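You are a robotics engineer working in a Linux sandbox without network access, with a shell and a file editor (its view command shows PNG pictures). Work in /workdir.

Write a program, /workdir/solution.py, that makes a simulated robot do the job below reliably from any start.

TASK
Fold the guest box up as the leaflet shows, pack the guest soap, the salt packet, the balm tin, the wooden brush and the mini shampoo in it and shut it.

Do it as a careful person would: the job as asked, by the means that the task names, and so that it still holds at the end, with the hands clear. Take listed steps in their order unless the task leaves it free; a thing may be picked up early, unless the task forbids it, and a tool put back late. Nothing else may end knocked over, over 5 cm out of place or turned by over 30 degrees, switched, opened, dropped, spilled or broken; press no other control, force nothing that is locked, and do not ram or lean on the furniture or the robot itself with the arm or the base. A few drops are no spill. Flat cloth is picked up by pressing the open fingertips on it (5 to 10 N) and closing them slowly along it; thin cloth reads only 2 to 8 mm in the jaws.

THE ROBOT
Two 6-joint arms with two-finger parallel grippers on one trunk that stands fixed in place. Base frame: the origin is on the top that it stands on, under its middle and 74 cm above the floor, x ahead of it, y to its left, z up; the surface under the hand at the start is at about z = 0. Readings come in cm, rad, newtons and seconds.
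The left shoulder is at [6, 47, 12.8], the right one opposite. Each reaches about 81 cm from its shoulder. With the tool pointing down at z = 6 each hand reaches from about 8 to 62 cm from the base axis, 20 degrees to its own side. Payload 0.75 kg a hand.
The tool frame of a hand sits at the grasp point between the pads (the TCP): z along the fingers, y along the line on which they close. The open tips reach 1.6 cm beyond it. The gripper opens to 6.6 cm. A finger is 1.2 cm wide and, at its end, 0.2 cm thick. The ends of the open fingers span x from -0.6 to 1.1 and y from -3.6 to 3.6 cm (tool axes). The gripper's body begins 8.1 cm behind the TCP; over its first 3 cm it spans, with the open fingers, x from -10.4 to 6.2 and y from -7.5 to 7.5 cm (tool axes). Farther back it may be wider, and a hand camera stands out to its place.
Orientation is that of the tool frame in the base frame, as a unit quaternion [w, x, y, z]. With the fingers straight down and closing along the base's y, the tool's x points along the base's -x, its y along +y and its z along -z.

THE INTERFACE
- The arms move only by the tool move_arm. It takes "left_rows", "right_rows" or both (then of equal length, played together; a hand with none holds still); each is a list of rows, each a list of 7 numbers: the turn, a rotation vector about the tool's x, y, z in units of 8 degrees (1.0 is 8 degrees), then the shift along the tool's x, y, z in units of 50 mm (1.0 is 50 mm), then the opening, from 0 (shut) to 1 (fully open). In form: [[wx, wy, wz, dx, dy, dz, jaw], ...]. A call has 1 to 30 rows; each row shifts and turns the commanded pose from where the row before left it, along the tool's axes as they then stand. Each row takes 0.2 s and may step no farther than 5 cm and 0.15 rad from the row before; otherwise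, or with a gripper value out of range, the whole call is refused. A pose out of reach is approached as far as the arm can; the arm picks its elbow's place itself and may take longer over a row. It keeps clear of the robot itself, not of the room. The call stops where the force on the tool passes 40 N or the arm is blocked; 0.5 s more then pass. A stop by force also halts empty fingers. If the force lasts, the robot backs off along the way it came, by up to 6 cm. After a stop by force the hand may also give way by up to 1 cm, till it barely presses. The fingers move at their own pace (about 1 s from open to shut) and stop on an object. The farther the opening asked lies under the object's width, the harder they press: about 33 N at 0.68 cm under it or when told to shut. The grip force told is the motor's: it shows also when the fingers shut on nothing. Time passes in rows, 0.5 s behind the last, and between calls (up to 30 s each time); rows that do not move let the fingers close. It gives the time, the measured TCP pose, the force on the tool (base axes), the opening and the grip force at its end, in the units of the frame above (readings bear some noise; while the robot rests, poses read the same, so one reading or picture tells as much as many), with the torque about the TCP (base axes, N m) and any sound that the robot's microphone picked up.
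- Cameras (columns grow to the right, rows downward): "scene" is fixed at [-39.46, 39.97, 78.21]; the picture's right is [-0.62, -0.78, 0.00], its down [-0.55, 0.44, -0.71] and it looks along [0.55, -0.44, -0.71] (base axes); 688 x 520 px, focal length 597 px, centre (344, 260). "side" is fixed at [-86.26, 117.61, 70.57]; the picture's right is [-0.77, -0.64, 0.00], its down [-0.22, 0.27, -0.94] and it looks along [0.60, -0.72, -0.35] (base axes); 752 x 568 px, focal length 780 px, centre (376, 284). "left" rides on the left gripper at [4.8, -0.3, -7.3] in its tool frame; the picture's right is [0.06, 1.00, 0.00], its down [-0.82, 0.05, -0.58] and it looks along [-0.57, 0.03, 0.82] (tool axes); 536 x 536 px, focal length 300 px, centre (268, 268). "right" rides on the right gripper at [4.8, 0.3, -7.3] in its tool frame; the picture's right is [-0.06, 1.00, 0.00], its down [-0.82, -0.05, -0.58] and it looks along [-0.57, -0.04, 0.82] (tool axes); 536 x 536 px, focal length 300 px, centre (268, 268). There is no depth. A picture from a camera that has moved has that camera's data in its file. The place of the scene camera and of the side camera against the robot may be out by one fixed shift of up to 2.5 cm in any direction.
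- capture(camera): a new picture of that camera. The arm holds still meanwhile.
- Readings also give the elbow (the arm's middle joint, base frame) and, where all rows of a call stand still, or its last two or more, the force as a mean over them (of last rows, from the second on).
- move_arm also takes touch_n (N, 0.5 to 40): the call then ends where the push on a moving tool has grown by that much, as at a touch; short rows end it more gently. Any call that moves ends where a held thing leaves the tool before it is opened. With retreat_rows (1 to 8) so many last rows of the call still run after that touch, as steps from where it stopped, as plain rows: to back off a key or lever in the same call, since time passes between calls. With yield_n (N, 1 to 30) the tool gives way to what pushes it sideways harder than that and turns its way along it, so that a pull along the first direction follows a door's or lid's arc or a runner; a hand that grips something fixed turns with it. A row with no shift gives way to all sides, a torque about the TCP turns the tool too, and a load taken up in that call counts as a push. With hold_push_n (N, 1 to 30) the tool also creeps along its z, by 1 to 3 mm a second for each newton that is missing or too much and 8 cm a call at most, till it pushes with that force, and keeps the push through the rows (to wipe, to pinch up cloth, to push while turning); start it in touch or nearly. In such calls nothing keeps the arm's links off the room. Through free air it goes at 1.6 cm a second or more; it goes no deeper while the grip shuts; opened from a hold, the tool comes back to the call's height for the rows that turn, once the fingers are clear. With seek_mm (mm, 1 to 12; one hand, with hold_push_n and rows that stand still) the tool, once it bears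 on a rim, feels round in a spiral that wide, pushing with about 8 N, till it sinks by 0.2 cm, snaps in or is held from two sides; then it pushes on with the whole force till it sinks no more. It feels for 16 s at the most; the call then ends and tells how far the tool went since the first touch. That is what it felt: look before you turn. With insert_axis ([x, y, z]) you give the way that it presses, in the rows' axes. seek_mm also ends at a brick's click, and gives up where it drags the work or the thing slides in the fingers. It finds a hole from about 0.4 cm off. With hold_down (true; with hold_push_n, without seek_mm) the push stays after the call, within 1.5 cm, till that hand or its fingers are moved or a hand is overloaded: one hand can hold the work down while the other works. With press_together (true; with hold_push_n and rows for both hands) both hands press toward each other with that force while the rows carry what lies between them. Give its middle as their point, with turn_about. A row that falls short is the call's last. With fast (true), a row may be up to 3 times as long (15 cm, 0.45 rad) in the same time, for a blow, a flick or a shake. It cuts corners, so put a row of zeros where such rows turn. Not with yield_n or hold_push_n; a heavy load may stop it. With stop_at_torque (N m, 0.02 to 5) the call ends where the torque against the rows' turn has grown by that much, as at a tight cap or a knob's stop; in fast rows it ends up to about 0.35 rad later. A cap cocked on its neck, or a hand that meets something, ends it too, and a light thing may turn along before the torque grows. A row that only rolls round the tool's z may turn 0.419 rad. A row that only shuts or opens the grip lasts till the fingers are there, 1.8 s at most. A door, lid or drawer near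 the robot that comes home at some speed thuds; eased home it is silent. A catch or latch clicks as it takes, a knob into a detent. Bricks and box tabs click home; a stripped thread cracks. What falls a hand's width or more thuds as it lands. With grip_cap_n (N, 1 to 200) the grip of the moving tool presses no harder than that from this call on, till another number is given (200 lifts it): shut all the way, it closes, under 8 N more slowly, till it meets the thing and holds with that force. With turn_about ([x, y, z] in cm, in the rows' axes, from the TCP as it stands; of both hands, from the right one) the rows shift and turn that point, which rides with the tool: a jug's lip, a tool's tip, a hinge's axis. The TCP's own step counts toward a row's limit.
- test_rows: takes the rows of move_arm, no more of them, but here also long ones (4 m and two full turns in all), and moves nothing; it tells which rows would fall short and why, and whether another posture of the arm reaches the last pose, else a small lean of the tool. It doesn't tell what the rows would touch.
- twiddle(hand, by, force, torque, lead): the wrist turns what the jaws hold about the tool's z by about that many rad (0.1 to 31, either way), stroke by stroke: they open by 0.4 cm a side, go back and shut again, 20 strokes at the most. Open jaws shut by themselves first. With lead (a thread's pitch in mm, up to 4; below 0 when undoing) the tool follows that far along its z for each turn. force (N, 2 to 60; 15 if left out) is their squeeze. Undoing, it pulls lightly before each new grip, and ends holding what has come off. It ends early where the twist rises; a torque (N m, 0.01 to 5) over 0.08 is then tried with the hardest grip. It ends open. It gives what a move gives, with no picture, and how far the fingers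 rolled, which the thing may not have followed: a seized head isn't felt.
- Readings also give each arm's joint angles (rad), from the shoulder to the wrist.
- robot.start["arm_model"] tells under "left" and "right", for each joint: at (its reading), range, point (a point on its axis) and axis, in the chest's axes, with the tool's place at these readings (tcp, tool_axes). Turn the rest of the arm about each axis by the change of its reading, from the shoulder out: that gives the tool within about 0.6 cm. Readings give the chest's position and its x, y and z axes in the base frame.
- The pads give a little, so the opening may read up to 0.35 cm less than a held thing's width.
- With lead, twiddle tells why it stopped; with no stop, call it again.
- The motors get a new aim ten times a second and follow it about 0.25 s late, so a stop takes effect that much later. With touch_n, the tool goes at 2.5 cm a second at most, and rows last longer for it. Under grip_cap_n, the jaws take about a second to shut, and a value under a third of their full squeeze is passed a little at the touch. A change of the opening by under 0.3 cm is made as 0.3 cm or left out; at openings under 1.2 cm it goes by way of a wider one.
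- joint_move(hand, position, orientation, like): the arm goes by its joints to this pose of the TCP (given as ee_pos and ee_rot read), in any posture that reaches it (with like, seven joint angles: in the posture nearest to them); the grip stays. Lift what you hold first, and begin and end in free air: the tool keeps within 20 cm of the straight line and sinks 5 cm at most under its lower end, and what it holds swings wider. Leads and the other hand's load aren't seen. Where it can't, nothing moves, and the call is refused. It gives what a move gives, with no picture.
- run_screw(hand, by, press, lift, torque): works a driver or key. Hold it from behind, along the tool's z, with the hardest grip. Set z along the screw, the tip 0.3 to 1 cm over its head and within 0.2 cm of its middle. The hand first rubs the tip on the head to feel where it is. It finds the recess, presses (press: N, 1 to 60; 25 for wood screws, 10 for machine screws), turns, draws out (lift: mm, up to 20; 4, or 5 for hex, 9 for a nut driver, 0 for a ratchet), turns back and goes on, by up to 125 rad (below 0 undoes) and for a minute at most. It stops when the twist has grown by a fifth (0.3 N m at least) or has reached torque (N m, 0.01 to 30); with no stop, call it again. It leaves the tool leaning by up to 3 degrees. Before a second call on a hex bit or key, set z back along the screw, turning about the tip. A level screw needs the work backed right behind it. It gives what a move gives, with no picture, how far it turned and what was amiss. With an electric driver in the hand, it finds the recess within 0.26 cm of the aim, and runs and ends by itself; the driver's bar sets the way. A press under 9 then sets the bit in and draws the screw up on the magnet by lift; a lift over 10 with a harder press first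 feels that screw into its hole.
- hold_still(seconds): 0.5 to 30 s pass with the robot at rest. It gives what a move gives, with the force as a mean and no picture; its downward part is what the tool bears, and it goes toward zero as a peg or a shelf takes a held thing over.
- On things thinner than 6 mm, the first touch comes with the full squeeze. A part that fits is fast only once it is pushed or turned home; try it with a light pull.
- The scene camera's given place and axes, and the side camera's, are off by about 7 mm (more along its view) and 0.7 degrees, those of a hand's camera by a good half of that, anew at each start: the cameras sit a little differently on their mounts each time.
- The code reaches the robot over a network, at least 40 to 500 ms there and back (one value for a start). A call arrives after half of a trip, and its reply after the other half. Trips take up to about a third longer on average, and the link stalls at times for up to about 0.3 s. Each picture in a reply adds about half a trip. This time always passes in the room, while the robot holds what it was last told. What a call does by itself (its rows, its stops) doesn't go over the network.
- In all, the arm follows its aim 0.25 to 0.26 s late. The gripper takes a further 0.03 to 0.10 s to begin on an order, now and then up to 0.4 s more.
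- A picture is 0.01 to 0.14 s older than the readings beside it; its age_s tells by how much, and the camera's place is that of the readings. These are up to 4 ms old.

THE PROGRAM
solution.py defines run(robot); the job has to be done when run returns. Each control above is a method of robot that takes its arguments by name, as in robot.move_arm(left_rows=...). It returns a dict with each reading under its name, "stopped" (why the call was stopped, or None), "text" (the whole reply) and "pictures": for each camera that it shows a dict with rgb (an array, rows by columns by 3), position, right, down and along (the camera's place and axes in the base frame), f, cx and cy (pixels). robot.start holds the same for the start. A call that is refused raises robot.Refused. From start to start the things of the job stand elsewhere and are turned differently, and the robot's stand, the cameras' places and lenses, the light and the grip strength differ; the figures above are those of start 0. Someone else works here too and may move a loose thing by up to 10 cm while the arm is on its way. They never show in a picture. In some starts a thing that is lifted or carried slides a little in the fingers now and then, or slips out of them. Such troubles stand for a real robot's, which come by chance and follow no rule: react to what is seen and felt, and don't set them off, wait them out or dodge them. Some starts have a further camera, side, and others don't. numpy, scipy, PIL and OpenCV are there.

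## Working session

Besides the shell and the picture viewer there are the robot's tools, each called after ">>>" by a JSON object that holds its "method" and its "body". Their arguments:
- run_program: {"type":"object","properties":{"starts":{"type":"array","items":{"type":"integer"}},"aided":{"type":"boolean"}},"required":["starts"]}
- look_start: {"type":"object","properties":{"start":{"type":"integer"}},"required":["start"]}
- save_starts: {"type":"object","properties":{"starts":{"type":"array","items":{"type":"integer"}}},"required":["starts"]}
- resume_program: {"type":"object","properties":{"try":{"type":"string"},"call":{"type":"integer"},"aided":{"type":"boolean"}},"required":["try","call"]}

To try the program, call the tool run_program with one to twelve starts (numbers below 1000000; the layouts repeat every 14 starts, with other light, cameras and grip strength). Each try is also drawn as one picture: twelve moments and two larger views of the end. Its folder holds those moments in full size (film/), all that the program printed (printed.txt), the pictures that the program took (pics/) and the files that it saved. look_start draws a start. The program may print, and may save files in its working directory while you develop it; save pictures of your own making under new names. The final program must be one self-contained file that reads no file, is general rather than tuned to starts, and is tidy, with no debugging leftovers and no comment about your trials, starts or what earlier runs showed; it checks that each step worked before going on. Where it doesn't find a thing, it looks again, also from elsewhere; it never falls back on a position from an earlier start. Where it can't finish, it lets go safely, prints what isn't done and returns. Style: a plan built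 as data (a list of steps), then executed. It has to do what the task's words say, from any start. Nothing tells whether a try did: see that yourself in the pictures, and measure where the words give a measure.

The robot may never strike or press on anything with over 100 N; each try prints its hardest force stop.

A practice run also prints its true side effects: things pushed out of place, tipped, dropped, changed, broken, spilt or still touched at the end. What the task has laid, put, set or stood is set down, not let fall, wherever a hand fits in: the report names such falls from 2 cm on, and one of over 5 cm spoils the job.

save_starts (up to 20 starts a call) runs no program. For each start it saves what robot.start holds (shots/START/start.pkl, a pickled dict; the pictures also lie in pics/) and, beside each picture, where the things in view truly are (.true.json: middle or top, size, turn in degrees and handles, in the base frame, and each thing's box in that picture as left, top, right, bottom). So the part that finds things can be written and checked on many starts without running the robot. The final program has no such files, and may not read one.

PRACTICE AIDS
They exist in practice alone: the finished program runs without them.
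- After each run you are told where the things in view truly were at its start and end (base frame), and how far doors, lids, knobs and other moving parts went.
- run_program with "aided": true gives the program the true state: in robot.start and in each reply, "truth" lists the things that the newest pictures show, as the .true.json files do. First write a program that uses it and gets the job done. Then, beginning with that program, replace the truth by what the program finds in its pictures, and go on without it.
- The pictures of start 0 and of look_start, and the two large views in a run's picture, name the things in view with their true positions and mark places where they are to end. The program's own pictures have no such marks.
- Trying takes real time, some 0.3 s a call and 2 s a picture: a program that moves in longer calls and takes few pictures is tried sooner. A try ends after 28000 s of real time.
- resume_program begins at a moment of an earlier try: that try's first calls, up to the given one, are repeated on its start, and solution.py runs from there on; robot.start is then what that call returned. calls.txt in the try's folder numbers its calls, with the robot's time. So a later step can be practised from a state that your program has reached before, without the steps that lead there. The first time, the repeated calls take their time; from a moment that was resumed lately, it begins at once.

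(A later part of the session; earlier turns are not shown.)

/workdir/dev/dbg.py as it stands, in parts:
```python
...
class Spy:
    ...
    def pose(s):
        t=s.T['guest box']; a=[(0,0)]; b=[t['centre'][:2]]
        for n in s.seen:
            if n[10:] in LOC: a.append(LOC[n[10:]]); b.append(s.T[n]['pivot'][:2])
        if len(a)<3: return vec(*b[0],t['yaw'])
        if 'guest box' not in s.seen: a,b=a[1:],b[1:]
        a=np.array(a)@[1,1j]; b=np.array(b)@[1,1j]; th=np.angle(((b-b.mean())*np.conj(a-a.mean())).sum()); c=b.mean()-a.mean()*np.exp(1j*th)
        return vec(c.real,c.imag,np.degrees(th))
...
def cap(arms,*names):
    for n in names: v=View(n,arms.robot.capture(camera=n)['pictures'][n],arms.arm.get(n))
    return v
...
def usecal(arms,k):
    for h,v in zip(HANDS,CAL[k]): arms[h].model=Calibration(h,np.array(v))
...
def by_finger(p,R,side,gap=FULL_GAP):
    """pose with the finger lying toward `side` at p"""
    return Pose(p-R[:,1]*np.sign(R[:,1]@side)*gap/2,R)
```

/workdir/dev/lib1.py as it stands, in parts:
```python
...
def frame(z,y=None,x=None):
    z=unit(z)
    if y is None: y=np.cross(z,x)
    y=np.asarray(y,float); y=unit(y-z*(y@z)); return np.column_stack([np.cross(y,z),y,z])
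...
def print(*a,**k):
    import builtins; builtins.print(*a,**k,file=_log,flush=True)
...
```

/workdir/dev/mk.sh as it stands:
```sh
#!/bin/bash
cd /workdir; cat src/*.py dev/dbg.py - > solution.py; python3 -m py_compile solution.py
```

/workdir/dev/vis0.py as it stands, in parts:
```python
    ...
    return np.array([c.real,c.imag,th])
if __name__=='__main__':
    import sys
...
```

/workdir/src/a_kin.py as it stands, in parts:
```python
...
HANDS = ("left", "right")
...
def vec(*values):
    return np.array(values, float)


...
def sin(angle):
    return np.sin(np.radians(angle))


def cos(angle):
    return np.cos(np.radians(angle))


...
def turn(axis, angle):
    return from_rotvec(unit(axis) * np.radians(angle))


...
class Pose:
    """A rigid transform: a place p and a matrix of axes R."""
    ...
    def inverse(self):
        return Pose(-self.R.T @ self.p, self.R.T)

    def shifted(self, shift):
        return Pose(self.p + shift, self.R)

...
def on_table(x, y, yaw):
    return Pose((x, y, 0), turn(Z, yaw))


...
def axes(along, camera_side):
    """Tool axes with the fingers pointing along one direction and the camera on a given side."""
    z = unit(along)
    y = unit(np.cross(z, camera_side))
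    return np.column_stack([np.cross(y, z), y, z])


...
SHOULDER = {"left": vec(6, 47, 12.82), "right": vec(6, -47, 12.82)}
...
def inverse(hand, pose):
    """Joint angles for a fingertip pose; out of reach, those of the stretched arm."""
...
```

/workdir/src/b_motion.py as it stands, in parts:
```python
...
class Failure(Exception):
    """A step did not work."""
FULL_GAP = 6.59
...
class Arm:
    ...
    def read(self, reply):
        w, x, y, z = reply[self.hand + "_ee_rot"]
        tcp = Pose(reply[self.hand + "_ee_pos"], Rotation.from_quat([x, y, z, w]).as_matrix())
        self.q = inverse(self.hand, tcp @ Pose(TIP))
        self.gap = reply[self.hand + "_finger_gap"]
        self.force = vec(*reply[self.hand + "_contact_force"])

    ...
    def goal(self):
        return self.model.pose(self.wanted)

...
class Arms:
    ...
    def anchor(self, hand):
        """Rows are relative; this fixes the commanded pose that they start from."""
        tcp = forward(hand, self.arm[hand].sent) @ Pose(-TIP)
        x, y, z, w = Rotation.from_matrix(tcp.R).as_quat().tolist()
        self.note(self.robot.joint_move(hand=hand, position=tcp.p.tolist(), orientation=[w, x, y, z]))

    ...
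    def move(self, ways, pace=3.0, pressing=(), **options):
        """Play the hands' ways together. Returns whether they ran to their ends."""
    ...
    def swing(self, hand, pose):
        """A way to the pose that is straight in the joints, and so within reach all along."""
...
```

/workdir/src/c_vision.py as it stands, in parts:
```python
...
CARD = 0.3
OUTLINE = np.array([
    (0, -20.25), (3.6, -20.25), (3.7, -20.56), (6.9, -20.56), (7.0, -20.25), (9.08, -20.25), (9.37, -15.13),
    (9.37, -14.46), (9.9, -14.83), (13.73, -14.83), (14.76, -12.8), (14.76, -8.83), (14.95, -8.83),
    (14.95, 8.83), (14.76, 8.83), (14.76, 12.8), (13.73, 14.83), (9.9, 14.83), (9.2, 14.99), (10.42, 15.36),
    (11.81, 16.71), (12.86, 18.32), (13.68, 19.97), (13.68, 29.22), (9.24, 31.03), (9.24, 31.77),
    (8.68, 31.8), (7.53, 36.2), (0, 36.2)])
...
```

>>> {"method": "resume_program", "body": {"try": "019_start0", "call": 58, "aided": true}}

```text
start 0: the program ran to its end; ended at 201 s after 25 calls; force stops 0; side effects: guest box back is still touched; picture: runs/020_start0/film.png
truly, at the start (base frame, cm): guest box middle [6.9, -17.6, 0.2], turned -6.0 degrees; guest soap middle [36.8, -44.6, 1.1], turned 117.0 degrees; guest box inside top [6.9, -17.5, 0.3], turned -6.0 degrees; salt packet middle [38.5, 27.4, 1.1], turned -124.0 degrees; balm tin middle [25.6, -33.0, 1.0], turned 54.0 degrees; wooden brush middle [4.0, 30.7, 1.1], turned 99.0 degrees; mini shampoo middle [23.2, 28.4, 1.1], turned -113.0 degrees; guest box leaflet middle [38.9, -0.6, 13.3], turned -77.0 degrees; guest box right lid wing middle [20.5, 4.6, 0.2], turned to 0.0 degrees (shut 90.0, open 0.0); guest box right side middle [19.2, -18.9, 0.2], turned to 0.0 degrees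 (shut 90.0, open 0.0); guest box right front ear middle [18.0, -30.6, 0.2], turned to -0.0 degrees (shut 90.0, open 0.0); guest box right back ear middle [20.3, -7.2, 0.2], turned to 0.0 degrees (shut 90.0, open 0.0); guest box lid flap middle [10.3, 16.2, 0.2], turned to 0.0 degrees (shut 90.0, open 0.0); guest box lid middle [9.2, 5.4, 0.2], turned to 0.0 degrees (shut 90.0, open 0.0); pocket tissue pack middle [54.0, 37.0, 5.3], turned -98.0 degrees; guest box front wall middle [5.7, -29.4, 0.2], turned to -0.0 degrees (shut 90.0, open 0.0)
truly, at the end (base frame, cm): guest box middle [4.4, -15.8, 0.2], turned -19.0 degrees; guest soap middle [36.8, -44.6, 1.1], turned 117.0 degrees; guest box inside top [4.4, -15.6, 0.3], turned -19.0 degrees; salt packet middle [38.5, 27.4, 1.1], turned -124.0 degrees; balm tin middle [25.6, -33.0, 1.0], turned 54.0 degrees; wooden brush middle [4.0, 30.7, 1.1], turned 99.0 degrees; mini shampoo middle [23.2, 28.4, 1.1], turned -113.0 degrees; guest box right side middle [15.0, -19.5, 2.2], turned to 51.9 degrees (shut 90.0, open 0.0); guest box back wall middle [8.3, -4.6, 0.1], turned to 0.0 degrees (shut 90.0, open 0.0); guest box right back ear middle [18.9, -8.4, 2.3], turned to 1.1 degrees (shut 90.0, open 0.0); guest box right front ear middle [9.9, -27.3, 4.0], turned to 85.6 degrees (shut 90.0, open 0.0); guest box lid middle [12.0, 6.0, 0.2], turned to 0.2 degrees (shut 90.0, open 0.0); guest box right lid wing middle [22.8, 2.6, 0.2], turned to 0.1 degrees (shut 90.0, open 0.0); guest box front wall middle [0.5, -26.9, 0.2], turned to -0.0 degrees (shut 90.0, open 0.0); guest box left back ear middle [-3.4, -0.6, 0.2], turned to 1.3 degrees (shut 90.0, open 0.0); guest box wall top middle [-0.5, -29.8, 0.2], turned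 to -0.0 degrees (shut 90.0, open 0.0)
truly, parts that move: guest box right lid wing turns from 90 (shut) to 0 (open) degrees: 0 at the start, 0 to 0.1 on the way, 0.1 at the end; guest box right side turns from 90 (shut) to 0 (open) degrees: 0 at the start, 0 to 92 on the way, 51.9 at the end; guest box right front ear turns from 90 (shut) to 0 (open) degrees: -0 at the start, -0 to 165.5 on the way, 85.6 at the end; guest box right back ear turns from 90 (shut) to 0 (open) degrees: 0 at the start, 0 to 1.1 on the way, 1.1 at the end; guest box lid flap turns from 90 (shut) to 0 (open) degrees: 0 at the start, 0 to 0 on the way, 0 at the end; guest box lid turns from 90 (shut) to 0 (open) degrees: 0 at the start, 0 to 0.2 on the way, 0.2 at the end; guest box front wall turns from 90 (shut) to 0 (open) degrees: -0 at the start, -0 to 0.1 on the way, -0 at the end; guest box wall top turns from 90 (shut) to 0 (open) degrees: -0 at the start, -0 to -0 on the way, -0 at the end
```

```bash
cd /workdir && cut -c1-220 runs/020_start0/log.txt
```

```text
#2 162s r at 12.5 -8.9 2.0 err 0.0 0.1 -0.0 F 1 2 2 M 0.09 0.03 0.02 gap 0.17 33 | 6.9 -17.8 -6 RBE=1 RFE=89
#3 163s r at 12.2 -8.9 2.4 err 0.1 0.1 -0.1 F 3 3 0 M -0.05 0.26 0.01 gap 0.17 33 | 6.9 -17.8 -6 RBE=1 RFE=89 RS=10
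#4 164s r at 11.8 -8.9 2.9 err 0.1 0.1 0.0 F 1 2 2 M -0.05 0.31 -0.02 gap 0.17 33 | 6.9 -17.8 -6 RBE=1 RFE=90 RS=20
#5 166s r at 11.0 -8.9 3.4 err 0.1 0.1 0.1 F 3 4 -0 M -0.03 0.19 -0.01 gap 0.17 33 | 6.9 -17.8 -6 RBE=1 RFE=89 RS=34
#6 167s r at 10.1 -8.9 3.7 err 0.0 0.1 0.1 F -0 2 6 M 0.05 0.26 0.10 gap 0.17 34 | 6.9 -17.8 -6 RBE=1 RFE=89 RS=49
#7 169s r at 9.2 -8.9 3.7 err 0.0 0.1 0.2 F -0 -2 8 M 0.01 0.23 -0.02 gap 0.17 33 | 6.9 -17.7 -6 RBE=1 RFE=90 RS=64
#8 170s r at 10.1 -8.9 3.6 err 0.0 0.1 0.1 F -0 -2 4 M -0.12 -0.02 -0.08 gap 0.17 33 | 6.9 -17.7 -6 RBE=1 RFE=90 RS=49
#9 172s r at 11.0 -8.9 3.4 err 0.1 0.1 0.1 F 0 -4 0 M -0.15 -0.03 0.01 gap 0.17 33 | 6.9 -17.7 -6 RBE=1 RFE=90 RS=34
#10 175s r at 10.8 -8.9 11.4 err -0.1 0.1 0.1 F -1 1 -2 M 0.05 -0.03 0.05 gap 2.98 0 | 6.9 -17.7 -6 LBE=1 RBE=1 RFE=86 RS=30
#11 180s r at 11.7 -4.0 1.2 err -0.0 -0.1 0.0 F 1 1 1 M -0.07 0.02 -0.01 gap 6.57 0 | 6.9 -17.7 -6 LBE=1 RBE=1 RFE=86 RS=30
#12 182s r at 10.4 -4.1 2.2 err 0.2 -0.1 -0.1 F 1 0 -3 M 0.11 -0.02 -0.02 gap 6.59 0 | 6.9 -17.7 -6 tilt 1 LBE=1 RBE=1 RFE=86 RS=38
#13 184s r at 9.5 -3.9 3.2 err 0.4 0.1 0.1 F 4 -1 -1 M 0.08 -0.03 -0.08 gap 6.59 0 | 6.9 -17.7 -6 tilt 1 BW=1 RBE=1 RFE=86 RS=52
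#14 186s r at 8.2 -3.9 3.7 err 0.3 0.1 0.1 F 6 2 1 M 0.11 -0.05 0.00 gap 6.59 0 | 6.9 -17.7 -6 RBE=1 RFE=86 RS=68
#15 188s r at 6.7 -4.0 3.9 err 0.2 -0.0 0.1 F 5 2 2 M 0.06 -0.09 0.03 gap 6.59 1 | 6.8 -17.7 -6 RBE=1 RFE=86 RS=84
#16 189s r at 5.6 -4.0 4.4 err 0.4 -0.0 -0.0 F 6 -2 -3 M 0.03 0.01 -0.10 gap 6.59 1 | 6.5 -17.5 -8 tilt 2 BW=2 RBE=1 RFE=86 RS=92
#17 191s r at 4.4 -4.2 3.7 err 0.6 -0.2 -0.1 F 8 -5 6 M -0.10 -0.28 -0.18 gap 6.59 1 | 5.7 -16.9 -12 RBE=1 RFE=86 RS=92
#18 192s r at 3.5 -4.0 2.8 err 0.7 -0.0 0.1 F 9 -1 7 M -0.08 -0.25 -0.11 gap 6.59 0 | 5.0 -16.3 -16 RBE=1 RFE=86 RS=92
#19 193s r at 3.1 -4.0 2.2 err 0.7 0.0 0.2 F 8 -2 7 M -0.09 -0.26 -0.16 gap 6.59 1 | 4.7 -16.1 -17 RBE=1 RFE=86 RS=92
#20 194s r at 2.8 -4.0 1.5 err 0.6 0.0 0.1 F 7 -1 6 M -0.08 -0.29 -0.11 gap 6.59 0 | 4.5 -15.9 -19 RBE=1 RFE=86 RS=92
#21 195s r at 2.7 -4.0 1.9 err 0.3 0.0 -0.1 F 4 0 -4 M 0.08 -0.00 0.02 gap 6.59 1 | 4.4 -15.8 -19 tilt 2 BW=2 RBE=1 RFE=86 RS=90
#22 196s r at 2.9 -4.1 2.5 err 0.2 -0.1 -0.2 F 2 0 -4 M 0.09 0.08 -0.03 gap 6.59 1 | 4.4 -15.8 -19 tilt 2 BW=2 RBE=1 RFE=86 RS=87
#23 198s r at 5.1 -3.9 4.4 err -0.1 0.1 -0.1 F 0 0 -4 M 0.07 -0.04 0.01 gap 6.59 0 | 4.4 -15.8 -19 tilt 1 BW=1 LBE=1 RBE=1 RFE=86 RS=64
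#24 201s r at 10.2 -3.7 3.1 err 0.0 0.2 0.0 F -1 -2 0 M -0.08 0.01 -0.01 gap 6.57 0 | 4.4 -15.8 -19 LBE=1 RBE=1 RFE=86 RS=52
#25 cap scene | 4.4 -15.8 -19 LBE=1 RBE=1 RFE=86 RS=52
```

```bash
cd /workdir && dev/mk.sh <<'EOF'
def experiment(arms,spy):
    usecal(arms,0); arms.dbgM=1
    for h in HANDS: arms.anchor(h)
    B=on_table(*spy.pose()); arms.dbgframe=B
    Rt=lambda t:B.R@axes((-sin(t),0,-cos(t)),-Y)
    A=lambda x,z,t,gap=FULL_GAP:by_finger(B@vec(x,-4,z),Rt(t),-X,gap)
    arms.move({'right':arms.swing('right',A(8.9,4,2))+[A(8.9,1,2)]})
    arms.move({'right':[A(8.9,-0.2,2)]},pace=0.4)
    arms.move({'right':[0.0]},grip_cap_n=14)
    g=arms['right'].gap; x=8.9+(FULL_GAP-g)/2
    for t in (-2,-6,-10,-13,-16,-20,-25,-30,-40,-50):
        arms.move({'right':[A(x,-0.2-0.15*sin(t),t,g)]},pace=0.6,pressing=['right'])
    arms.move({'right':[FULL_GAP]},grip_cap_n=200)
    arms.move({'right':[A(x-1.5,2,-45,g)]},pace=0.4)
EOF
```

```text
(no output)
```

>>> {"method": "resume_program", "body": {"try": "007_start0", "call": 25, "aided": true}}

```text
start 0: the program ran to its end; ended at 108 s after 17 calls; force stops 0; side effects: guest box is still touched; picture: runs/021_start0/film.png
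truly, at the start (base frame, cm): guest box middle [6.9, -17.6, 0.2], turned -6.0 degrees; guest soap middle [36.8, -44.6, 1.1], turned 117.0 degrees; guest box inside top [6.9, -17.5, 0.3], turned -6.0 degrees; salt packet middle [38.5, 27.4, 1.1], turned -124.0 degrees; balm tin middle [25.6, -33.0, 1.0], turned 54.0 degrees; wooden brush middle [4.0, 30.7, 1.1], turned 99.0 degrees; mini shampoo middle [23.2, 28.4, 1.1], turned -113.0 degrees; guest box leaflet middle [38.9, -0.6, 13.3], turned -77.0 degrees; guest box right lid wing middle [20.5, 4.6, 0.2], turned to 0.0 degrees (shut 90.0, open 0.0); guest box right side middle [19.2, -18.9, 0.2], turned to 0.0 degrees (shut 90.0, open 0.0); guest box right front ear middle [18.0, -30.6, 0.2], turned to -0.0 degrees (shut 90.0, open 0.0); guest box right back ear middle [20.3, -7.2, 0.2], turned to 0.0 degrees (shut 90.0, open 0.0); guest box lid flap middle [10.3, 16.2, 0.2], turned to 0.0 degrees (shut 90.0, open 0.0); guest box lid middle [9.2, 5.4, 0.2], turned to 0.0 degrees (shut 90.0, open 0.0); pocket tissue pack middle [54.0, 37.0, 5.3], turned -98.0 degrees; guest box front wall middle [5.7, -29.4, 0.2], turned to -0.0 degrees (shut 90.0, open 0.0)
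truly, at the end (base frame, cm): guest box middle [5.0, -16.9, 2.0], turned -5.0 degrees; guest soap middle [36.8, -44.6, 1.1], turned 117.0 degrees; guest box inside top [5.0, -16.8, 2.2], turned -5.0 degrees; salt packet middle [38.5, 27.4, 1.1], turned -124.0 degrees; balm tin middle [25.6, -33.0, 1.0], turned 54.0 degrees; wooden brush middle [4.0, 30.7, 1.1], turned 99.0 degrees; mini shampoo middle [23.2, 28.4, 1.1], turned -113.0 degrees; guest box right side middle [17.3, -18.1, 1.7], turned to 4.6 degrees (shut 90.0, open 0.0); guest box right front ear middle [16.1, -29.8, 1.6], turned to 0.0 degrees (shut 90.0, open 0.0); guest box front wall middle [3.9, -28.7, 1.9], turned to 0.2 degrees (shut 90.0, open 0.0); guest box wall top middle [3.6, -31.7, 1.9], turned to 0.0 degrees (shut 90.0, open 0.0); guest box right back ear middle [18.4, -6.4, 1.8], turned to 0.0 degrees (shut 90.0, open 0.0); guest box inner wall middle [3.3, -34.6, 1.9], turned to -0.0 degrees (shut 90.0, open 0.0); guest box back wall middle [6.1, -5.2, 2.0], turned to -1.9 degrees (shut 90.0, open 0.0); guest box left side middle [-7.2, -15.8, 2.6], turned to 0.0 degrees (shut 90.0, open 0.0); guest box left front ear middle [-8.3, -27.5, 2.5], turned to 0.0 degrees (shut 90.0, open 0.0)
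truly, parts that move: guest box right lid wing turns from 90 (shut) to 0 (open) degrees: 0 at the start, 0 to 0 on the way, 0 at the end; guest box right side turns from 90 (shut) to 0 (open) degrees: 0 at the start, 0 to 20.5 on the way, 4.6 at the end; guest box right front ear turns from 90 (shut) to 0 (open) degrees: -0 at the start, -0 to -0 on the way, 0 at the end; guest box right back ear turns from 90 (shut) to 0 (open) degrees: 0 at the start, 0 to 0 on the way, 0 at the end; guest box lid flap turns from 90 (shut) to 0 (open) degrees: 0 at the start, 0 to 0 on the way, 0 at the end; guest box lid turns from 90 (shut) to 0 (open) degrees: 0 at the start, 0 to 0 on the way, 0 at the end; guest box front wall turns from 90 (shut) to 0 (open) degrees: -0 at the start, -0 to 0.2 on the way, 0.2 at the end; guest box wall top turns from 90 (shut) to 0 (open) degrees: -0 at the start, -0 to -0 on the way, 0 at the end
```

```bash
cd /workdir && cut -c1-220 runs/021_start0/log.txt
```

```text
#3 86s r at 12.2 -4.1 1.0 err 0.0 -0.1 0.1 F 1 1 0 M -0.06 -0.01 -0.01 gap 6.59 0 | 6.9 -17.6 -6 
#4 88s r at 12.1 -4.0 0.1 err -0.1 -0.0 0.4 F 1 -5 16 M -0.29 0.54 0.14 gap 6.59 0 | 6.9 -17.6 -6 
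#5 93s r at 11.9 -3.9 0.1 err -0.3 0.1 0.4 F -2 -4 22 M -0.19 0.78 0.11 gap 5.87 12 | 7.0 -17.6 -6 
#6 94s r at 11.9 -3.9 0.3 err -0.3 0.1 0.4 F -4 -6 25 M -0.28 0.98 0.20 gap 5.87 12 | 7.0 -17.6 -6 RS=4
#7 95s r at 11.9 -3.9 0.5 err -0.3 0.1 0.4 F -4 -7 25 M -0.32 1.03 0.11 gap 5.85 12 | 7.0 -17.6 -6 RS=9
#8 96s r at 11.9 -3.9 0.7 err -0.3 0.1 0.4 F -4 -5 28 M -0.45 1.13 0.10 gap 5.81 12 | 7.0 -17.5 -6 RS=14
#9 97s r at 11.9 -3.9 0.9 err -0.3 0.1 0.4 F -5 -5 26 M -0.41 1.07 0.18 gap 5.81 12 | 7.0 -17.5 -6 RS=17
#10 98s r at 11.8 -3.8 1.0 err -0.2 0.2 0.4 F -6 -9 28 M -0.34 1.19 0.21 gap 5.78 12 | 7.1 -17.5 -6 RS=20
#11 100s r at 12.0 -3.8 1.0 err -0.0 0.2 0.1 F -0 1 4 M -0.06 0.03 -0.02 gap 4.01 0 | 7.2 -17.6 -5 RS=5
#12 101s r at 11.8 -3.9 1.0 err -0.2 0.1 -0.1 F -0 0 1 M 0.05 0.03 0.03 gap 1.6 0 | 7.4 -17.7 -5 RS=5
#13 102s r at 11.6 -3.9 1.3 err -0.2 0.1 -0.1 F -0 0 0 M 0.01 0.01 -0.02 gap 0.0 26 | 7.4 -17.7 -5 RS=5
#14 103s r at 11.3 -4.0 1.6 err -0.2 -0.0 -0.2 F -0 -0 2 M 0.04 0.05 0.03 gap 0.0 26 | 7.4 -17.7 -5 RS=5
#15 104s r at 11.0 -4.4 1.9 err -0.1 -0.4 -0.3 F 1 -2 1 M 0.00 0.08 -0.02 gap 0.0 26 | 7.4 -17.7 -5 RS=5
#16 106s r at 11.8 -4.3 2.7 err 0.6 -0.3 0.6 F 6 -7 24 M -0.34 0.05 0.03 gap 6.25 0 | 7.4 -17.7 -5 RS=5
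#17 108s r at 9.7 -3.9 4.0 err -0.1 0.1 -0.1 F 0 -1 -3 M 0.01 -0.01 0.06 gap 6.59 0 | 5.0 -16.9 -5 tilt 3 BW=-2 RS=5
```

```bash
cd /workdir && dev/mk.sh <<'EOF'
def experiment(arms,spy):
    usecal(arms,0); arms.dbgM=1
    for h in HANDS: arms.anchor(h)
    for S in (10,14,18):
        B=on_table(*spy.pose()); arms.dbgframe=B
        Rt=lambda t:B.R@axes((-sin(t),0,-cos(t)),-Y)
        A=lambda x,z,t,gap=FULL_GAP:by_finger(B@vec(x,-4,z),Rt(t),-X,gap)
        arms.move({'right':[FULL_GAP]+arms.swing('right',A(8.9,4,2))+[None,None,None,A(8.9,1,2)]},grip_cap_n=200)
        arms.move({'right':[A(8.9,-0.15,2)]},pace=0.4)
        arms.move({'right':[0.0]},grip_cap_n=S)
        g=arms['right'].gap; x=8.9+(FULL_GAP-g)/2
        arms.move({'right':[A(x,-0.15-0.2*sin(t),t,g) for t in range(-1,-46,-4)]},pace=0.6,pressing=['right'])
        if arms['right'].gap>4: break
        arms.move({'right':[A(x,3,-45,g)]})
EOF
```

```text
(no output)
```

>>> {"method": "resume_program", "body": {"try": "007_start0", "call": 25, "aided": true}}

```text
start 0: the program ran to its end; ended at 130 s after 16 calls; force stops 0; side effects: guest box is still touched; guest box right side is still touched; picture: runs/022_start0/film.png
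truly, at the start (base frame, cm): guest box middle [6.9, -17.6, 0.2], turned -6.0 degrees; guest soap middle [36.8, -44.6, 1.1], turned 117.0 degrees; guest box inside top [6.9, -17.5, 0.3], turned -6.0 degrees; salt packet middle [38.5, 27.4, 1.1], turned -124.0 degrees; balm tin middle [25.6, -33.0, 1.0], turned 54.0 degrees; wooden brush middle [4.0, 30.7, 1.1], turned 99.0 degrees; mini shampoo middle [23.2, 28.4, 1.1], turned -113.0 degrees; guest box leaflet middle [38.9, -0.6, 13.3], turned -77.0 degrees; guest box right lid wing middle [20.5, 4.6, 0.2], turned to 0.0 degrees (shut 90.0, open 0.0); guest box right side middle [19.2, -18.9, 0.2], turned to 0.0 degrees (shut 90.0, open 0.0); guest box right front ear middle [18.0, -30.6, 0.2], turned to -0.0 degrees (shut 90.0, open 0.0); guest box right back ear middle [20.3, -7.2, 0.2], turned to 0.0 degrees (shut 90.0, open 0.0); guest box lid flap middle [10.3, 16.2, 0.2], turned to 0.0 degrees (shut 90.0, open 0.0); guest box lid middle [9.2, 5.4, 0.2], turned to 0.0 degrees (shut 90.0, open 0.0); pocket tissue pack middle [54.0, 37.0, 5.3], turned -98.0 degrees; guest box front wall middle [5.7, -29.4, 0.2], turned to -0.0 degrees (shut 90.0, open 0.0)
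truly, at the end (base frame, cm): guest box middle [8.2, -17.5, 0.2], turned -4.0 degrees; guest soap middle [36.8, -44.6, 1.1], turned 117.0 degrees; guest box inside top [8.2, -17.3, 0.3], turned -4.0 degrees; salt packet middle [38.5, 27.4, 1.1], turned -124.0 degrees; balm tin middle [25.6, -33.0, 1.0], turned 54.0 degrees; wooden brush middle [4.0, 30.7, 1.1], turned 99.0 degrees; mini shampoo middle [23.2, 28.4, 1.1], turned -113.0 degrees; guest box right side middle [19.4, -18.3, 2.3], turned to 52.5 degrees (shut 90.0, open 0.0); guest box right front ear middle [18.5, -30.0, 2.3], turned to 0.0 degrees (shut 90.0, open 0.0); guest box front wall middle [7.3, -29.2, 0.2], turned to 0.0 degrees (shut 90.0, open 0.0); guest box right back ear middle [20.3, -6.6, 2.3], turned to 0.1 degrees (shut 90.0, open 0.0); guest box wall top middle [7.1, -32.2, 0.2], turned to -0.0 degrees (shut 90.0, open 0.0); guest box inner wall middle [6.8, -35.2, 0.2], turned to -0.0 degrees (shut 90.0, open 0.0); guest box back wall middle [9.1, -5.7, 0.2], turned to 0.0 degrees (shut 90.0, open 0.0); guest box left side middle [-4.1, -16.5, 0.2], turned to 0.1 degrees (shut 90.0, open 0.0); guest box left front ear middle [-5.0, -28.2, 0.2], turned to 0.0 degrees (shut 90.0, open 0.0)
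truly, parts that move: guest box right lid wing turns from 90 (shut) to 0 (open) degrees: 0 at the start, 0 to 0 on the way, 0 at the end; guest box right side turns from 90 (shut) to 0 (open) degrees: 0 at the start, 0 to 52.5 on the way, 52.5 at the end; guest box right front ear turns from 90 (shut) to 0 (open) degrees: -0 at the start, -0 to -0 on the way, 0 at the end; guest box right back ear turns from 90 (shut) to 0 (open) degrees: 0 at the start, 0 to 0.1 on the way, 0.1 at the end; guest box lid flap turns from 90 (shut) to 0 (open) degrees: 0 at the start, 0 to 0 on the way, 0 at the end; guest box lid turns from 90 (shut) to 0 (open) degrees: 0 at the start, 0 to 0 on the way, 0 at the end; guest box front wall turns from 90 (shut) to 0 (open) degrees: -0 at the start, -0 to -0 on the way, 0 at the end; guest box wall top turns from 90 (shut) to 0 (open) degrees: -0 at the start, -0 to -0 on the way, -0 at the end
```

```bash
cd /workdir && cut -c1-220 runs/022_start0/log.txt; tail -12 runs/021_start0/calls.txt
```

```text
#3 87s r at 12.2 -4.0 0.9 err -0.0 0.0 0.0 F 0 1 2 M -0.05 0.02 -0.01 gap 6.59 0 | 6.9 -17.6 -6 
#4 88s r at 12.1 -3.9 0.1 err -0.1 0.1 0.4 F -1 -3 18 M -0.17 0.63 0.10 gap 6.59 0 | 6.9 -17.6 -6 
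#5 94s r at 11.8 -3.9 0.1 err -0.4 0.1 0.4 F -3 -3 22 M -0.21 0.79 0.10 gap 5.95 9 | 7.0 -17.6 -6 
#6 98s r at 11.2 -4.1 1.9 err -0.2 -0.1 -0.2 F 0 0 1 M 0.01 0.06 0.04 gap 2.41 0 | 7.5 -17.6 -5 
#7 99s r at 11.2 -3.9 5.2 err -0.1 0.1 0.1 F 1 0 -2 M 0.03 0.05 0.01 gap 0.06 0 | 7.5 -17.6 -5 
#8 103s r at 12.1 -4.2 1.0 err -0.1 -0.2 0.1 F -1 1 2 M -0.03 0.01 0.01 gap 6.59 0 | 7.5 -17.6 -5 
#9 104s r at 12.2 -4.2 0.1 err -0.0 -0.2 0.4 F -1 -5 20 M -0.27 0.74 0.10 gap 6.59 0 | 7.5 -17.6 -5 
#10 110s r at 12.0 -4.0 0.1 err -0.2 -0.0 0.4 F -3 -3 19 M -0.16 0.67 0.05 gap 5.85 13 | 7.7 -17.5 -5 
#11 114s r at 11.3 -4.2 1.8 err -0.1 -0.2 -0.2 F 0 -1 0 M 0.01 0.08 0.05 gap 2.09 0 | 8.0 -17.5 -5 RS=5
#12 115s r at 11.2 -3.8 5.3 err -0.1 0.2 0.2 F -0 1 -1 M 0.02 0.04 0.01 gap 0.0 25 | 8.0 -17.5 -5 RS=5
#13 119s r at 12.2 -3.8 1.2 err -0.0 0.2 0.3 F -0 0 1 M -0.07 0.00 -0.01 gap 6.59 0 | 8.0 -17.5 -5 RS=5
#14 120s r at 12.2 -3.9 0.1 err -0.0 0.1 0.4 F -1 -3 17 M -0.23 0.65 0.06 gap 6.59 0 | 8.0 -17.5 -5 RS=5
#15 126s r at 12.4 -3.8 0.1 err 0.2 0.2 0.4 F 1 -1 16 M -0.21 0.41 0.01 gap 5.02 16 | 8.2 -17.5 -4 RS=6
#16 130s r at 11.5 -3.8 2.1 err 0.1 0.2 0.4 F -1 -3 15 M -0.03 0.50 -0.04 gap 4.92 16 | 8.2 -17.5 -4 RS=52
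31 94.1 s move_arm
32 95.0 s move_arm
33 96.3 s move_arm
34 97.2 s move_arm
35 98.2 s move_arm
36 99.6 s move_arm
37 100.8 s move_arm
38 101.8 s move_arm
39 102.9 s move_arm
40 104.0 s move_arm
41 105.6 s move_arm
42 107.5 s move_arm
```

```bash
cd /workdir && cat > dev/layouts.py <<'EOF'
import json,glob,numpy as np,pickle
L={}
for k in range(14):
    T={}
    for f in glob.glob(f'/workdir/shots/{k}/pics/*.true.json'):
        d=json.load(open(f))
        for t in (d if isinstance(d,list) else d['things']): T[t['name']]=t
    L[k]=T
if __name__=='__main__':
    import cv2
    exec(open('/workdir/src/a_kin.py').read()); exec(open('/workdir/src/c_vision.py').read())
    S=3.0; tiles=[]
    px=lambda p:np.int32(np.c_[(62-p[:,1])*S,(60-p[:,0])*S]*8)
    for k,T in L.items():
        im=np.full((int(76*S),int(130*S),3),235,np.uint8); im[int(69.5*S):]=180
        b=T['guest box']; o=np.r_[OUTLINE,OUTLINE[::-1]*[-1,1]]; B=on_table(*b['centre'][:2],b['yaw'])
        cv2.fillPoly(im,[px(B@np.c_[o,0*o[:,0]])],(230,170,120),cv2.LINE_AA,3)
        for n,t in T.items():
            if 'size' in t and 'centre' in t:
                c=np.array([(1,1,0),(1,-1,0),(-1,-1,0),(-1,1,0)])*t['size']/2
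                cv2.polylines(im,[px(on_table(*t['centre'][:2],t['yaw'])@c)],True,(0,0,200) if 'leaf' in n else (0,100,0),1,cv2.LINE_AA,3)
        for c,r in (((0,0),4.8),((6,47),10),((6,-47),10)): cv2.circle(im,tuple(px(np.array([c]))[0].tolist()),int(r*S*8),(60,60,60),2,cv2.LINE_AA,3)
        cv2.putText(im,str(k),(5,20),0,0.7,(0,0,0),2); im[:,-1]=0
        tiles.append(im)
        t=T['guest box leaflet']; print(k,t['centre'],t['size'],t['yaw'],b['size'])
    tiles+= [tiles[0]*0]
    cv2.imwrite('/workdir/tmp/a.png',np.vstack([np.hstack(tiles[i:i+3]) for i in range(0,15,3)]))
EOF
python3 dev/layouts.py
```

```text
0 [38.9, -0.6, 13.3] [42.0, 19.3, 26.5] -77.0 [19.3, 18.3, 0.3]Traceback (most recent call last):
  File "/workdir/dev/layouts.py", line 25, in <module>
    t=T['guest box leaflet']; print(k,t['centre'],t['size'],t['yaw'],b['size'])
      ~^^^^^^^^^^^^^^^^^^^^^
KeyError: 'guest box leaflet'
```

View /workdir/tmp/a.png

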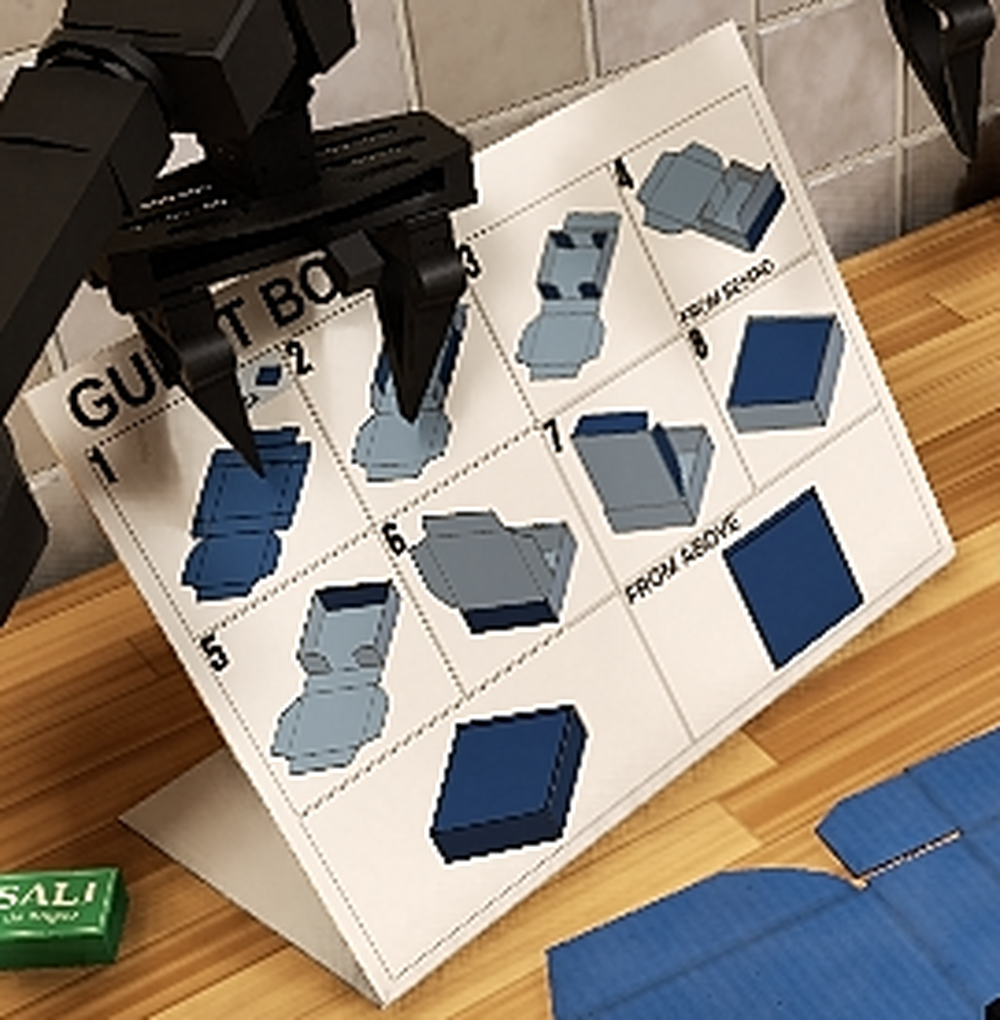

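```bash
cd /workdir && sed -i "s/t=T\['guest box leaflet'\]; print(k,t\['centre'\],t\['size'\],t\['yaw'\],b\['size'\])/t=T.get('guest box leaflet'); print(k,t and (t['centre'][:2],t['yaw']),b['size'],end='; ')/" dev/layouts.py && python3 dev/layouts.py
```

```text
0 ([38.9, -0.6], -77.0) [19.3, 18.3, 0.3]; 1 None [19.3, 18.3, 0.3]; 2 ([40.2, 0.5], -94.0) [19.3, 18.3, 0.3]; 3 ([42.9, -9.6], -96.0) [19.3, 18.3, 0.3]; 4 ([40.3, -11.9], -87.0) [19.3, 18.3, 0.3]; 5 ([48.5, -20.8], -88.0) [19.3, 18.3, 0.3]; 6 ([45.9, -4.0], -89.0) [19.3, 18.3, 0.3]; 7 ([46.2, -1.3], -82.0) [19.3, 18.3, 0.3]; 8 ([48.9, -8.4], -86.0) [19.3, 18.3, 0.3]; 9 ([43.6, -11.8], -84.0) [19.3, 18.3, 0.3]; 10 ([39.3, -14.6], -81.0) [19.3, 18.3, 0.3]; 11 ([47.9, -3.1], -92.0) [19.3, 18.3, 0.3]; 12 ([43.2, -8.6], -90.0) [19.3, 18.3, 0.3]; 13 ([40.8, -14.0], -88.0) [19.3, 18.3, 0.3]; 
```

View /workdir/tmp/a.png

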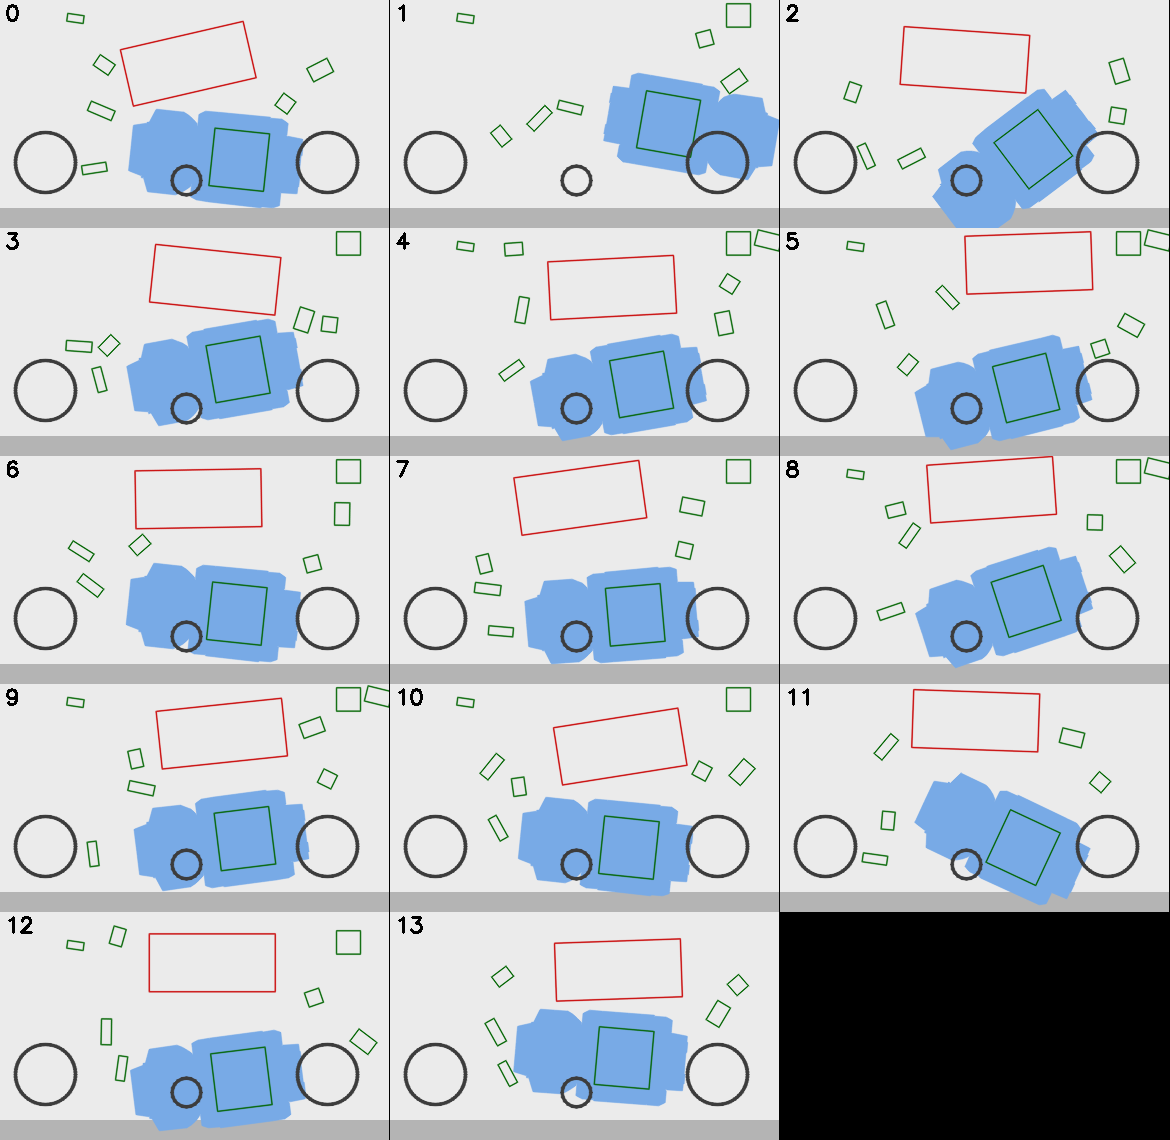

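```bash
cd /workdir && cat > src/d_fold.py <<'EOF'
# ---------------------------------------------------------------- folding

def crease(box, x, y, outward):
    """A frame on a crease of the flat blank: x points out over the panel, z up."""
    return box @ Pose((x, y, CARD / 2), turn(Z, outward))


def leaning(tilt, side):
    """Tool axes in a crease's frame: closing across the crease, leaning outward by tilt."""
    return axes((-sin(tilt), 0, -cos(tilt)), Y * side)


def on_panel(radius, angle, off=0.0):
    """A point in a crease's frame, on a panel folded to this angle; off is toward its outer face."""
    return vec(radius * cos(angle) + off * sin(angle), 0, radius * sin(angle) - off * cos(angle))


def by_inner(point, tilt, side, gap):
    return Pose(point + vec(cos(tilt), 0, -sin(tilt)) * gap / 2, leaning(tilt, side))


def by_outer(point, tilt, side, gap):
    return by_inner(point, tilt, side, -gap)


def press(arms, hand, force):
    """Lower the hand till it bears on what is under it with this force."""
    arm = arms[hand]
    stiffness = min(55, 35000 / np.sum((arm.goal.p - SHOULDER[hand])[:2] ** 2))
    for _ in range(6):
        missing = force - arm.force[2]
        if abs(missing) < 0.2 * force:
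            return
        arms.move({hand: [arm.goal.shifted(-Z * missing / stiffness)]}, pace=0.4, pressing=[hand])
    raise Failure("the hand finds nothing to press on")


def prise(arms, frame, width, side, hand="right"):
    """Start a flat panel's fold: one fingertip pins the crease, the other lifts the panel by its edge."""
    arm = arms[hand]
    above = frame @ by_inner(vec((width - FULL_GAP) / 2, 0, 0.3), 2, side, FULL_GAP)
    arms.move({hand: [FULL_GAP] + arms.swing(hand, above.shifted(Z * 7)) + [above.shifted(Z), above]})
    press(arms, hand, 18)
    arms.move({hand: [0.0]}, grip_cap_n=19)
    if abs(arm.gap - width) > 0.9:
        raise Failure("the fingers missed the panel's edge")
    gap, held = arm.gap, frame.inverse() @ arm.goal
    pin = held.p - X * gap / 2 + Z * 0.1
    way = [frame @ by_inner(pin - Z * 0.2 * sin(tilt), tilt, side, gap) for tilt in range(-3, -56, -4)]
    arms.move({hand: way}, pressing=[hand])
    lifted = arm.gap > width - 1
    clear = frame @ by_inner(pin, -27, side, gap)
    arms.move({hand: way[:5:-1] + [(clear.shifted(Z * 0.7), FULL_GAP), clear.shifted(Z * 1.4), clear.shifted(Z * 3)]},
              grip_cap_n=200)
    return lifted


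def fold_over(arms, frame, width, side, hand="right"):
    """Take a started panel, turn it over its crease and press it flat, so that it springs back upright."""
    radius = width - 1.9
    def pinch(angle, tilt):
        return frame @ Pose(on_panel(radius, angle), leaning(tilt, side))
    def tip(angle, tilt, gap):
        return frame @ by_outer(on_panel(radius, angle, CARD / 2), tilt, side, gap), gap
    fork = frame @ Pose(on_panel(radius + 0.3, 28, 0.45), leaning(25, side))
    arms.move({hand: [(fork.shifted(Z * 2.2), 3.6), None, None, fork]}, pace=1.0)
    arms.move({hand: [1.6, None, (pinch(40, 25), 0.0), pinch(53, 25), pinch(65, 25), None]})
    arms.move({hand: [pinch(angle, 90 - angle) for angle in range(70, 141, 5)]})
    arms.move({hand: [tip(143, -46, 0.7), tip(146, -41, 1.3), tip(148, -35, 1.7), tip(150, -29, 2.1),
                      tip(151, -23, 2.5), tip(152, -17, 2.9), tip(153, -11, 3.3), tip(155, -5, 3.7), tip(158, 1, 3.7)]})
    arms.move({hand: [tip(163, 7, 3.7), tip(168, 10, 3.7), tip(173, 10, 3.7), tip(178, 10, 3.7)]})
    press(arms, hand, 20)
    arms.move({hand: [tip(angle, 10, 3.7) for angle in range(170, 119, -10)]})
    away = frame @ Pose(vec(-1.2, 0, 4), leaning(0, side))
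    arms.move({hand: [(away, FULL_GAP), None, away.shifted(Z * 4)]}, pace=1.0)


EOF
dev/mk.sh <<'EOF'
def experiment(arms,spy):
    usecal(arms,0); arms.dbgM=1
    for h in HANDS: arms.anchor(h)
    for s,side in ((1,-1),(-1,1)):
        for op in (prise,fold_over):
            F=crease(on_table(*spy.pose()),9.64*s,-5,0 if s>0 else 180); arms.dbgframe=F
            op(arms,F,5.31,side)
    cap(arms,'scene')
EOF
```

```text
(no output)
```

>>> {"method": "resume_program", "body": {"try": "007_start0", "call": 25, "aided": true}}

```text
start 0: the program ran to its end; ended at 114 s after 13 calls; force stops 1, the hardest at 53 N; side effects: guest box right side is still touched; picture: runs/023_start0/film.png
truly, at the start (base frame, cm): guest box middle [6.9, -17.6, 0.2], turned -6.0 degrees; guest soap middle [36.8, -44.6, 1.1], turned 117.0 degrees; guest box inside top [6.9, -17.5, 0.3], turned -6.0 degrees; salt packet middle [38.5, 27.4, 1.1], turned -124.0 degrees; balm tin middle [25.6, -33.0, 1.0], turned 54.0 degrees; wooden brush middle [4.0, 30.7, 1.1], turned 99.0 degrees; mini shampoo middle [23.2, 28.4, 1.1], turned -113.0 degrees; guest box leaflet middle [38.9, -0.6, 13.3], turned -77.0 degrees; guest box right lid wing middle [20.5, 4.6, 0.2], turned to 0.0 degrees (shut 90.0, open 0.0); guest box right side middle [19.2, -18.9, 0.2], turned to 0.0 degrees (shut 90.0, open 0.0); guest box right front ear middle [18.0, -30.6, 0.2], turned to -0.0 degrees (shut 90.0, open 0.0); guest box right back ear middle [20.3, -7.2, 0.2], turned to 0.0 degrees (shut 90.0, open 0.0); guest box lid flap middle [10.3, 16.2, 0.2], turned to 0.0 degrees (shut 90.0, open 0.0); guest box lid middle [9.2, 5.4, 0.2], turned to 0.0 degrees (shut 90.0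, open 0.0); pocket tissue pack middle [54.0, 37.0, 5.3], turned -98.0 degrees; guest box front wall middle [5.7, -29.4, 0.2], turned to -0.0 degrees (shut 90.0, open 0.0)
truly, at the end (base frame, cm): guest box middle [7.3, -17.1, 0.2], turned -6.0 degrees; guest soap middle [36.8, -44.6, 1.1], turned 117.0 degrees; guest box inside top [7.4, -16.9, 0.3], turned -6.0 degrees; salt packet middle [38.5, 27.4, 1.1], turned -124.0 degrees; balm tin middle [25.6, -33.0, 1.0], turned 54.0 degrees; wooden brush middle [4.0, 30.7, 1.1], turned 99.0 degrees; mini shampoo middle [23.2, 28.4, 1.1], turned -113.0 degrees; guest box right side middle [14.8, -17.9, 1.7], turned to 144.1 degrees (shut 90.0, open 0.0); guest box right front ear middle [14.1, -29.5, 2.5], turned to -18.2 degrees (shut 90.0, open 0.0); guest box front wall middle [6.1, -28.8, 0.2], turned to 0.0 degrees (shut 90.0, open 0.0); guest box wall top middle [5.8, -31.8, 0.2], turned to 0.0 degrees (shut 90.0, open 0.0); guest box inner wall middle [5.5, -34.7, 0.2], turned to 0.0 degrees (shut 90.0, open 0.0); guest box right back ear middle [16.6, -6.4, 2.5], turned to -18.4 degrees (shut 90.0, open 0.0); guest box back wall middle [8.6, -5.3, 0.2], turned to 0.1 degrees (shut 90.0, open 0.0); guest box left side middle [-4.9, -15.8, 0.2], turned to 0.1 degrees (shut 90.0, open 0.0); guest box left front ear middle [-6.1, -27.5, 0.2], turned to 0.1 degrees (shut 90.0, open 0.0)
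truly, parts that move: guest box right lid wing turns from 90 (shut) to 0 (open) degrees: 0 at the start, 0 to 0 on the way, 0 at the end; guest box right side turns from 90 (shut) to 0 (open) degrees: 0 at the start, 0 to 144.1 on the way, 144.1 at the end; guest box right front ear turns from 90 (shut) to 0 (open) degrees: -0 at the start, -18.2 to 0.1 on the way, -18.2 at the end; guest box right back ear turns from 90 (shut) to 0 (open) degrees: 0 at the start, -18.4 to 0 on the way, -18.4 at the end; guest box lid flap turns from 90 (shut) to 0 (open) degrees: 0 at the start, 0 to 0 on the way, 0 at the end; guest box lid turns from 90 (shut) to 0 (open) degrees: 0 at the start, 0 to 0 on the way, 0 at the end; guest box front wall turns from 90 (shut) to 0 (open) degrees: -0 at the start, -0 to 0.6 on the way, 0 at the end; guest box wall top turns from 90 (shut) to 0 (open) degrees: -0 at the start, -0 to -0 on the way, 0 at the end
```

```bash
cd /workdir && cut -c1-220 runs/023_start0/log.txt
```

```text
#3 87s r at 2.7 -0.0 0.3 err 0.0 -0.0 0.1 F 1 1 1 M -0.08 -0.01 0.00 gap 6.59 0 | 6.9 -17.6 -6 
#4 88s r at 2.6 -0.0 -0.0 err -0.0 -0.0 0.2 F 0 -1 10 M -0.12 0.31 0.04 gap 6.59 0 | 6.9 -17.6 -6 
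#5 88s r at 2.6 -0.0 -0.0 err -0.0 -0.0 0.3 F -1 -3 18 M -0.22 0.64 0.11 gap 6.59 0 | 6.9 -17.6 -6 
#6 94s r at 2.7 0.1 -0.0 err 0.1 0.1 0.3 F 1 -3 18 M -0.12 0.51 -0.04 gap 4.92 18 | 7.0 -17.6 -6 RS=1
#7 98s r at 1.5 0.2 2.3 err -0.1 0.2 0.3 F -4 -2 17 M -0.01 0.45 -0.07 gap 4.9 17 | 7.0 -17.6 -6 RS=57
#8 100s r at 2.4 -0.1 4.0 err 0.1 -0.1 0.1 F -0 -1 -2 M 0.07 0.03 0.04 gap 6.59 0 | 7.1 -17.6 -5 RS=24
#9 104s r at 3.5 -0.1 1.3 err 0.0 -0.1 -0.1 F 0 1 2 M -0.06 0.03 0.03 gap 3.59 0 | 7.1 -17.6 -5 RS=24
#10 106s r at 1.6 -0.0 3.4 err 0.1 -0.0 0.3 F 4 3 6 M 0.07 0.20 0.03 gap 0.21 32 | 6.9 -17.5 -5 RS=62
#11 110s r at -2.7 0.4 2.6 err -0.1 0.4 0.4 F -1 -3 9 M 0.13 0.22 0.17 gap 0.19 33 | 7.5 -17.2 -6 RBE=-2 RFE=-2 RS=138
#12 112s r at -4.4 0.2 2.2 err 0.5 0.2 0.7 F 5 -6 18 M -0.07 -0.48 -0.01 gap 3.78 2 | 7.4 -17.1 -6 RBE=-9 RFE=-9 RS=142
   !! ['stopped in row 4 (right hand): the force on the tool passed its limit at 53 N (the readings are from after the stop); the commanded pose is now the measured one']
#13 114s r at -4.5 0.3 2.3 err 0.0 0.0 0.0 F 1 -2 9 M -0.03 -0.23 -0.03 gap 3.69 0 | 7.3 -17.1 -6 RBE=-18 RFE=-18 RS=144
FAIL stopped
```

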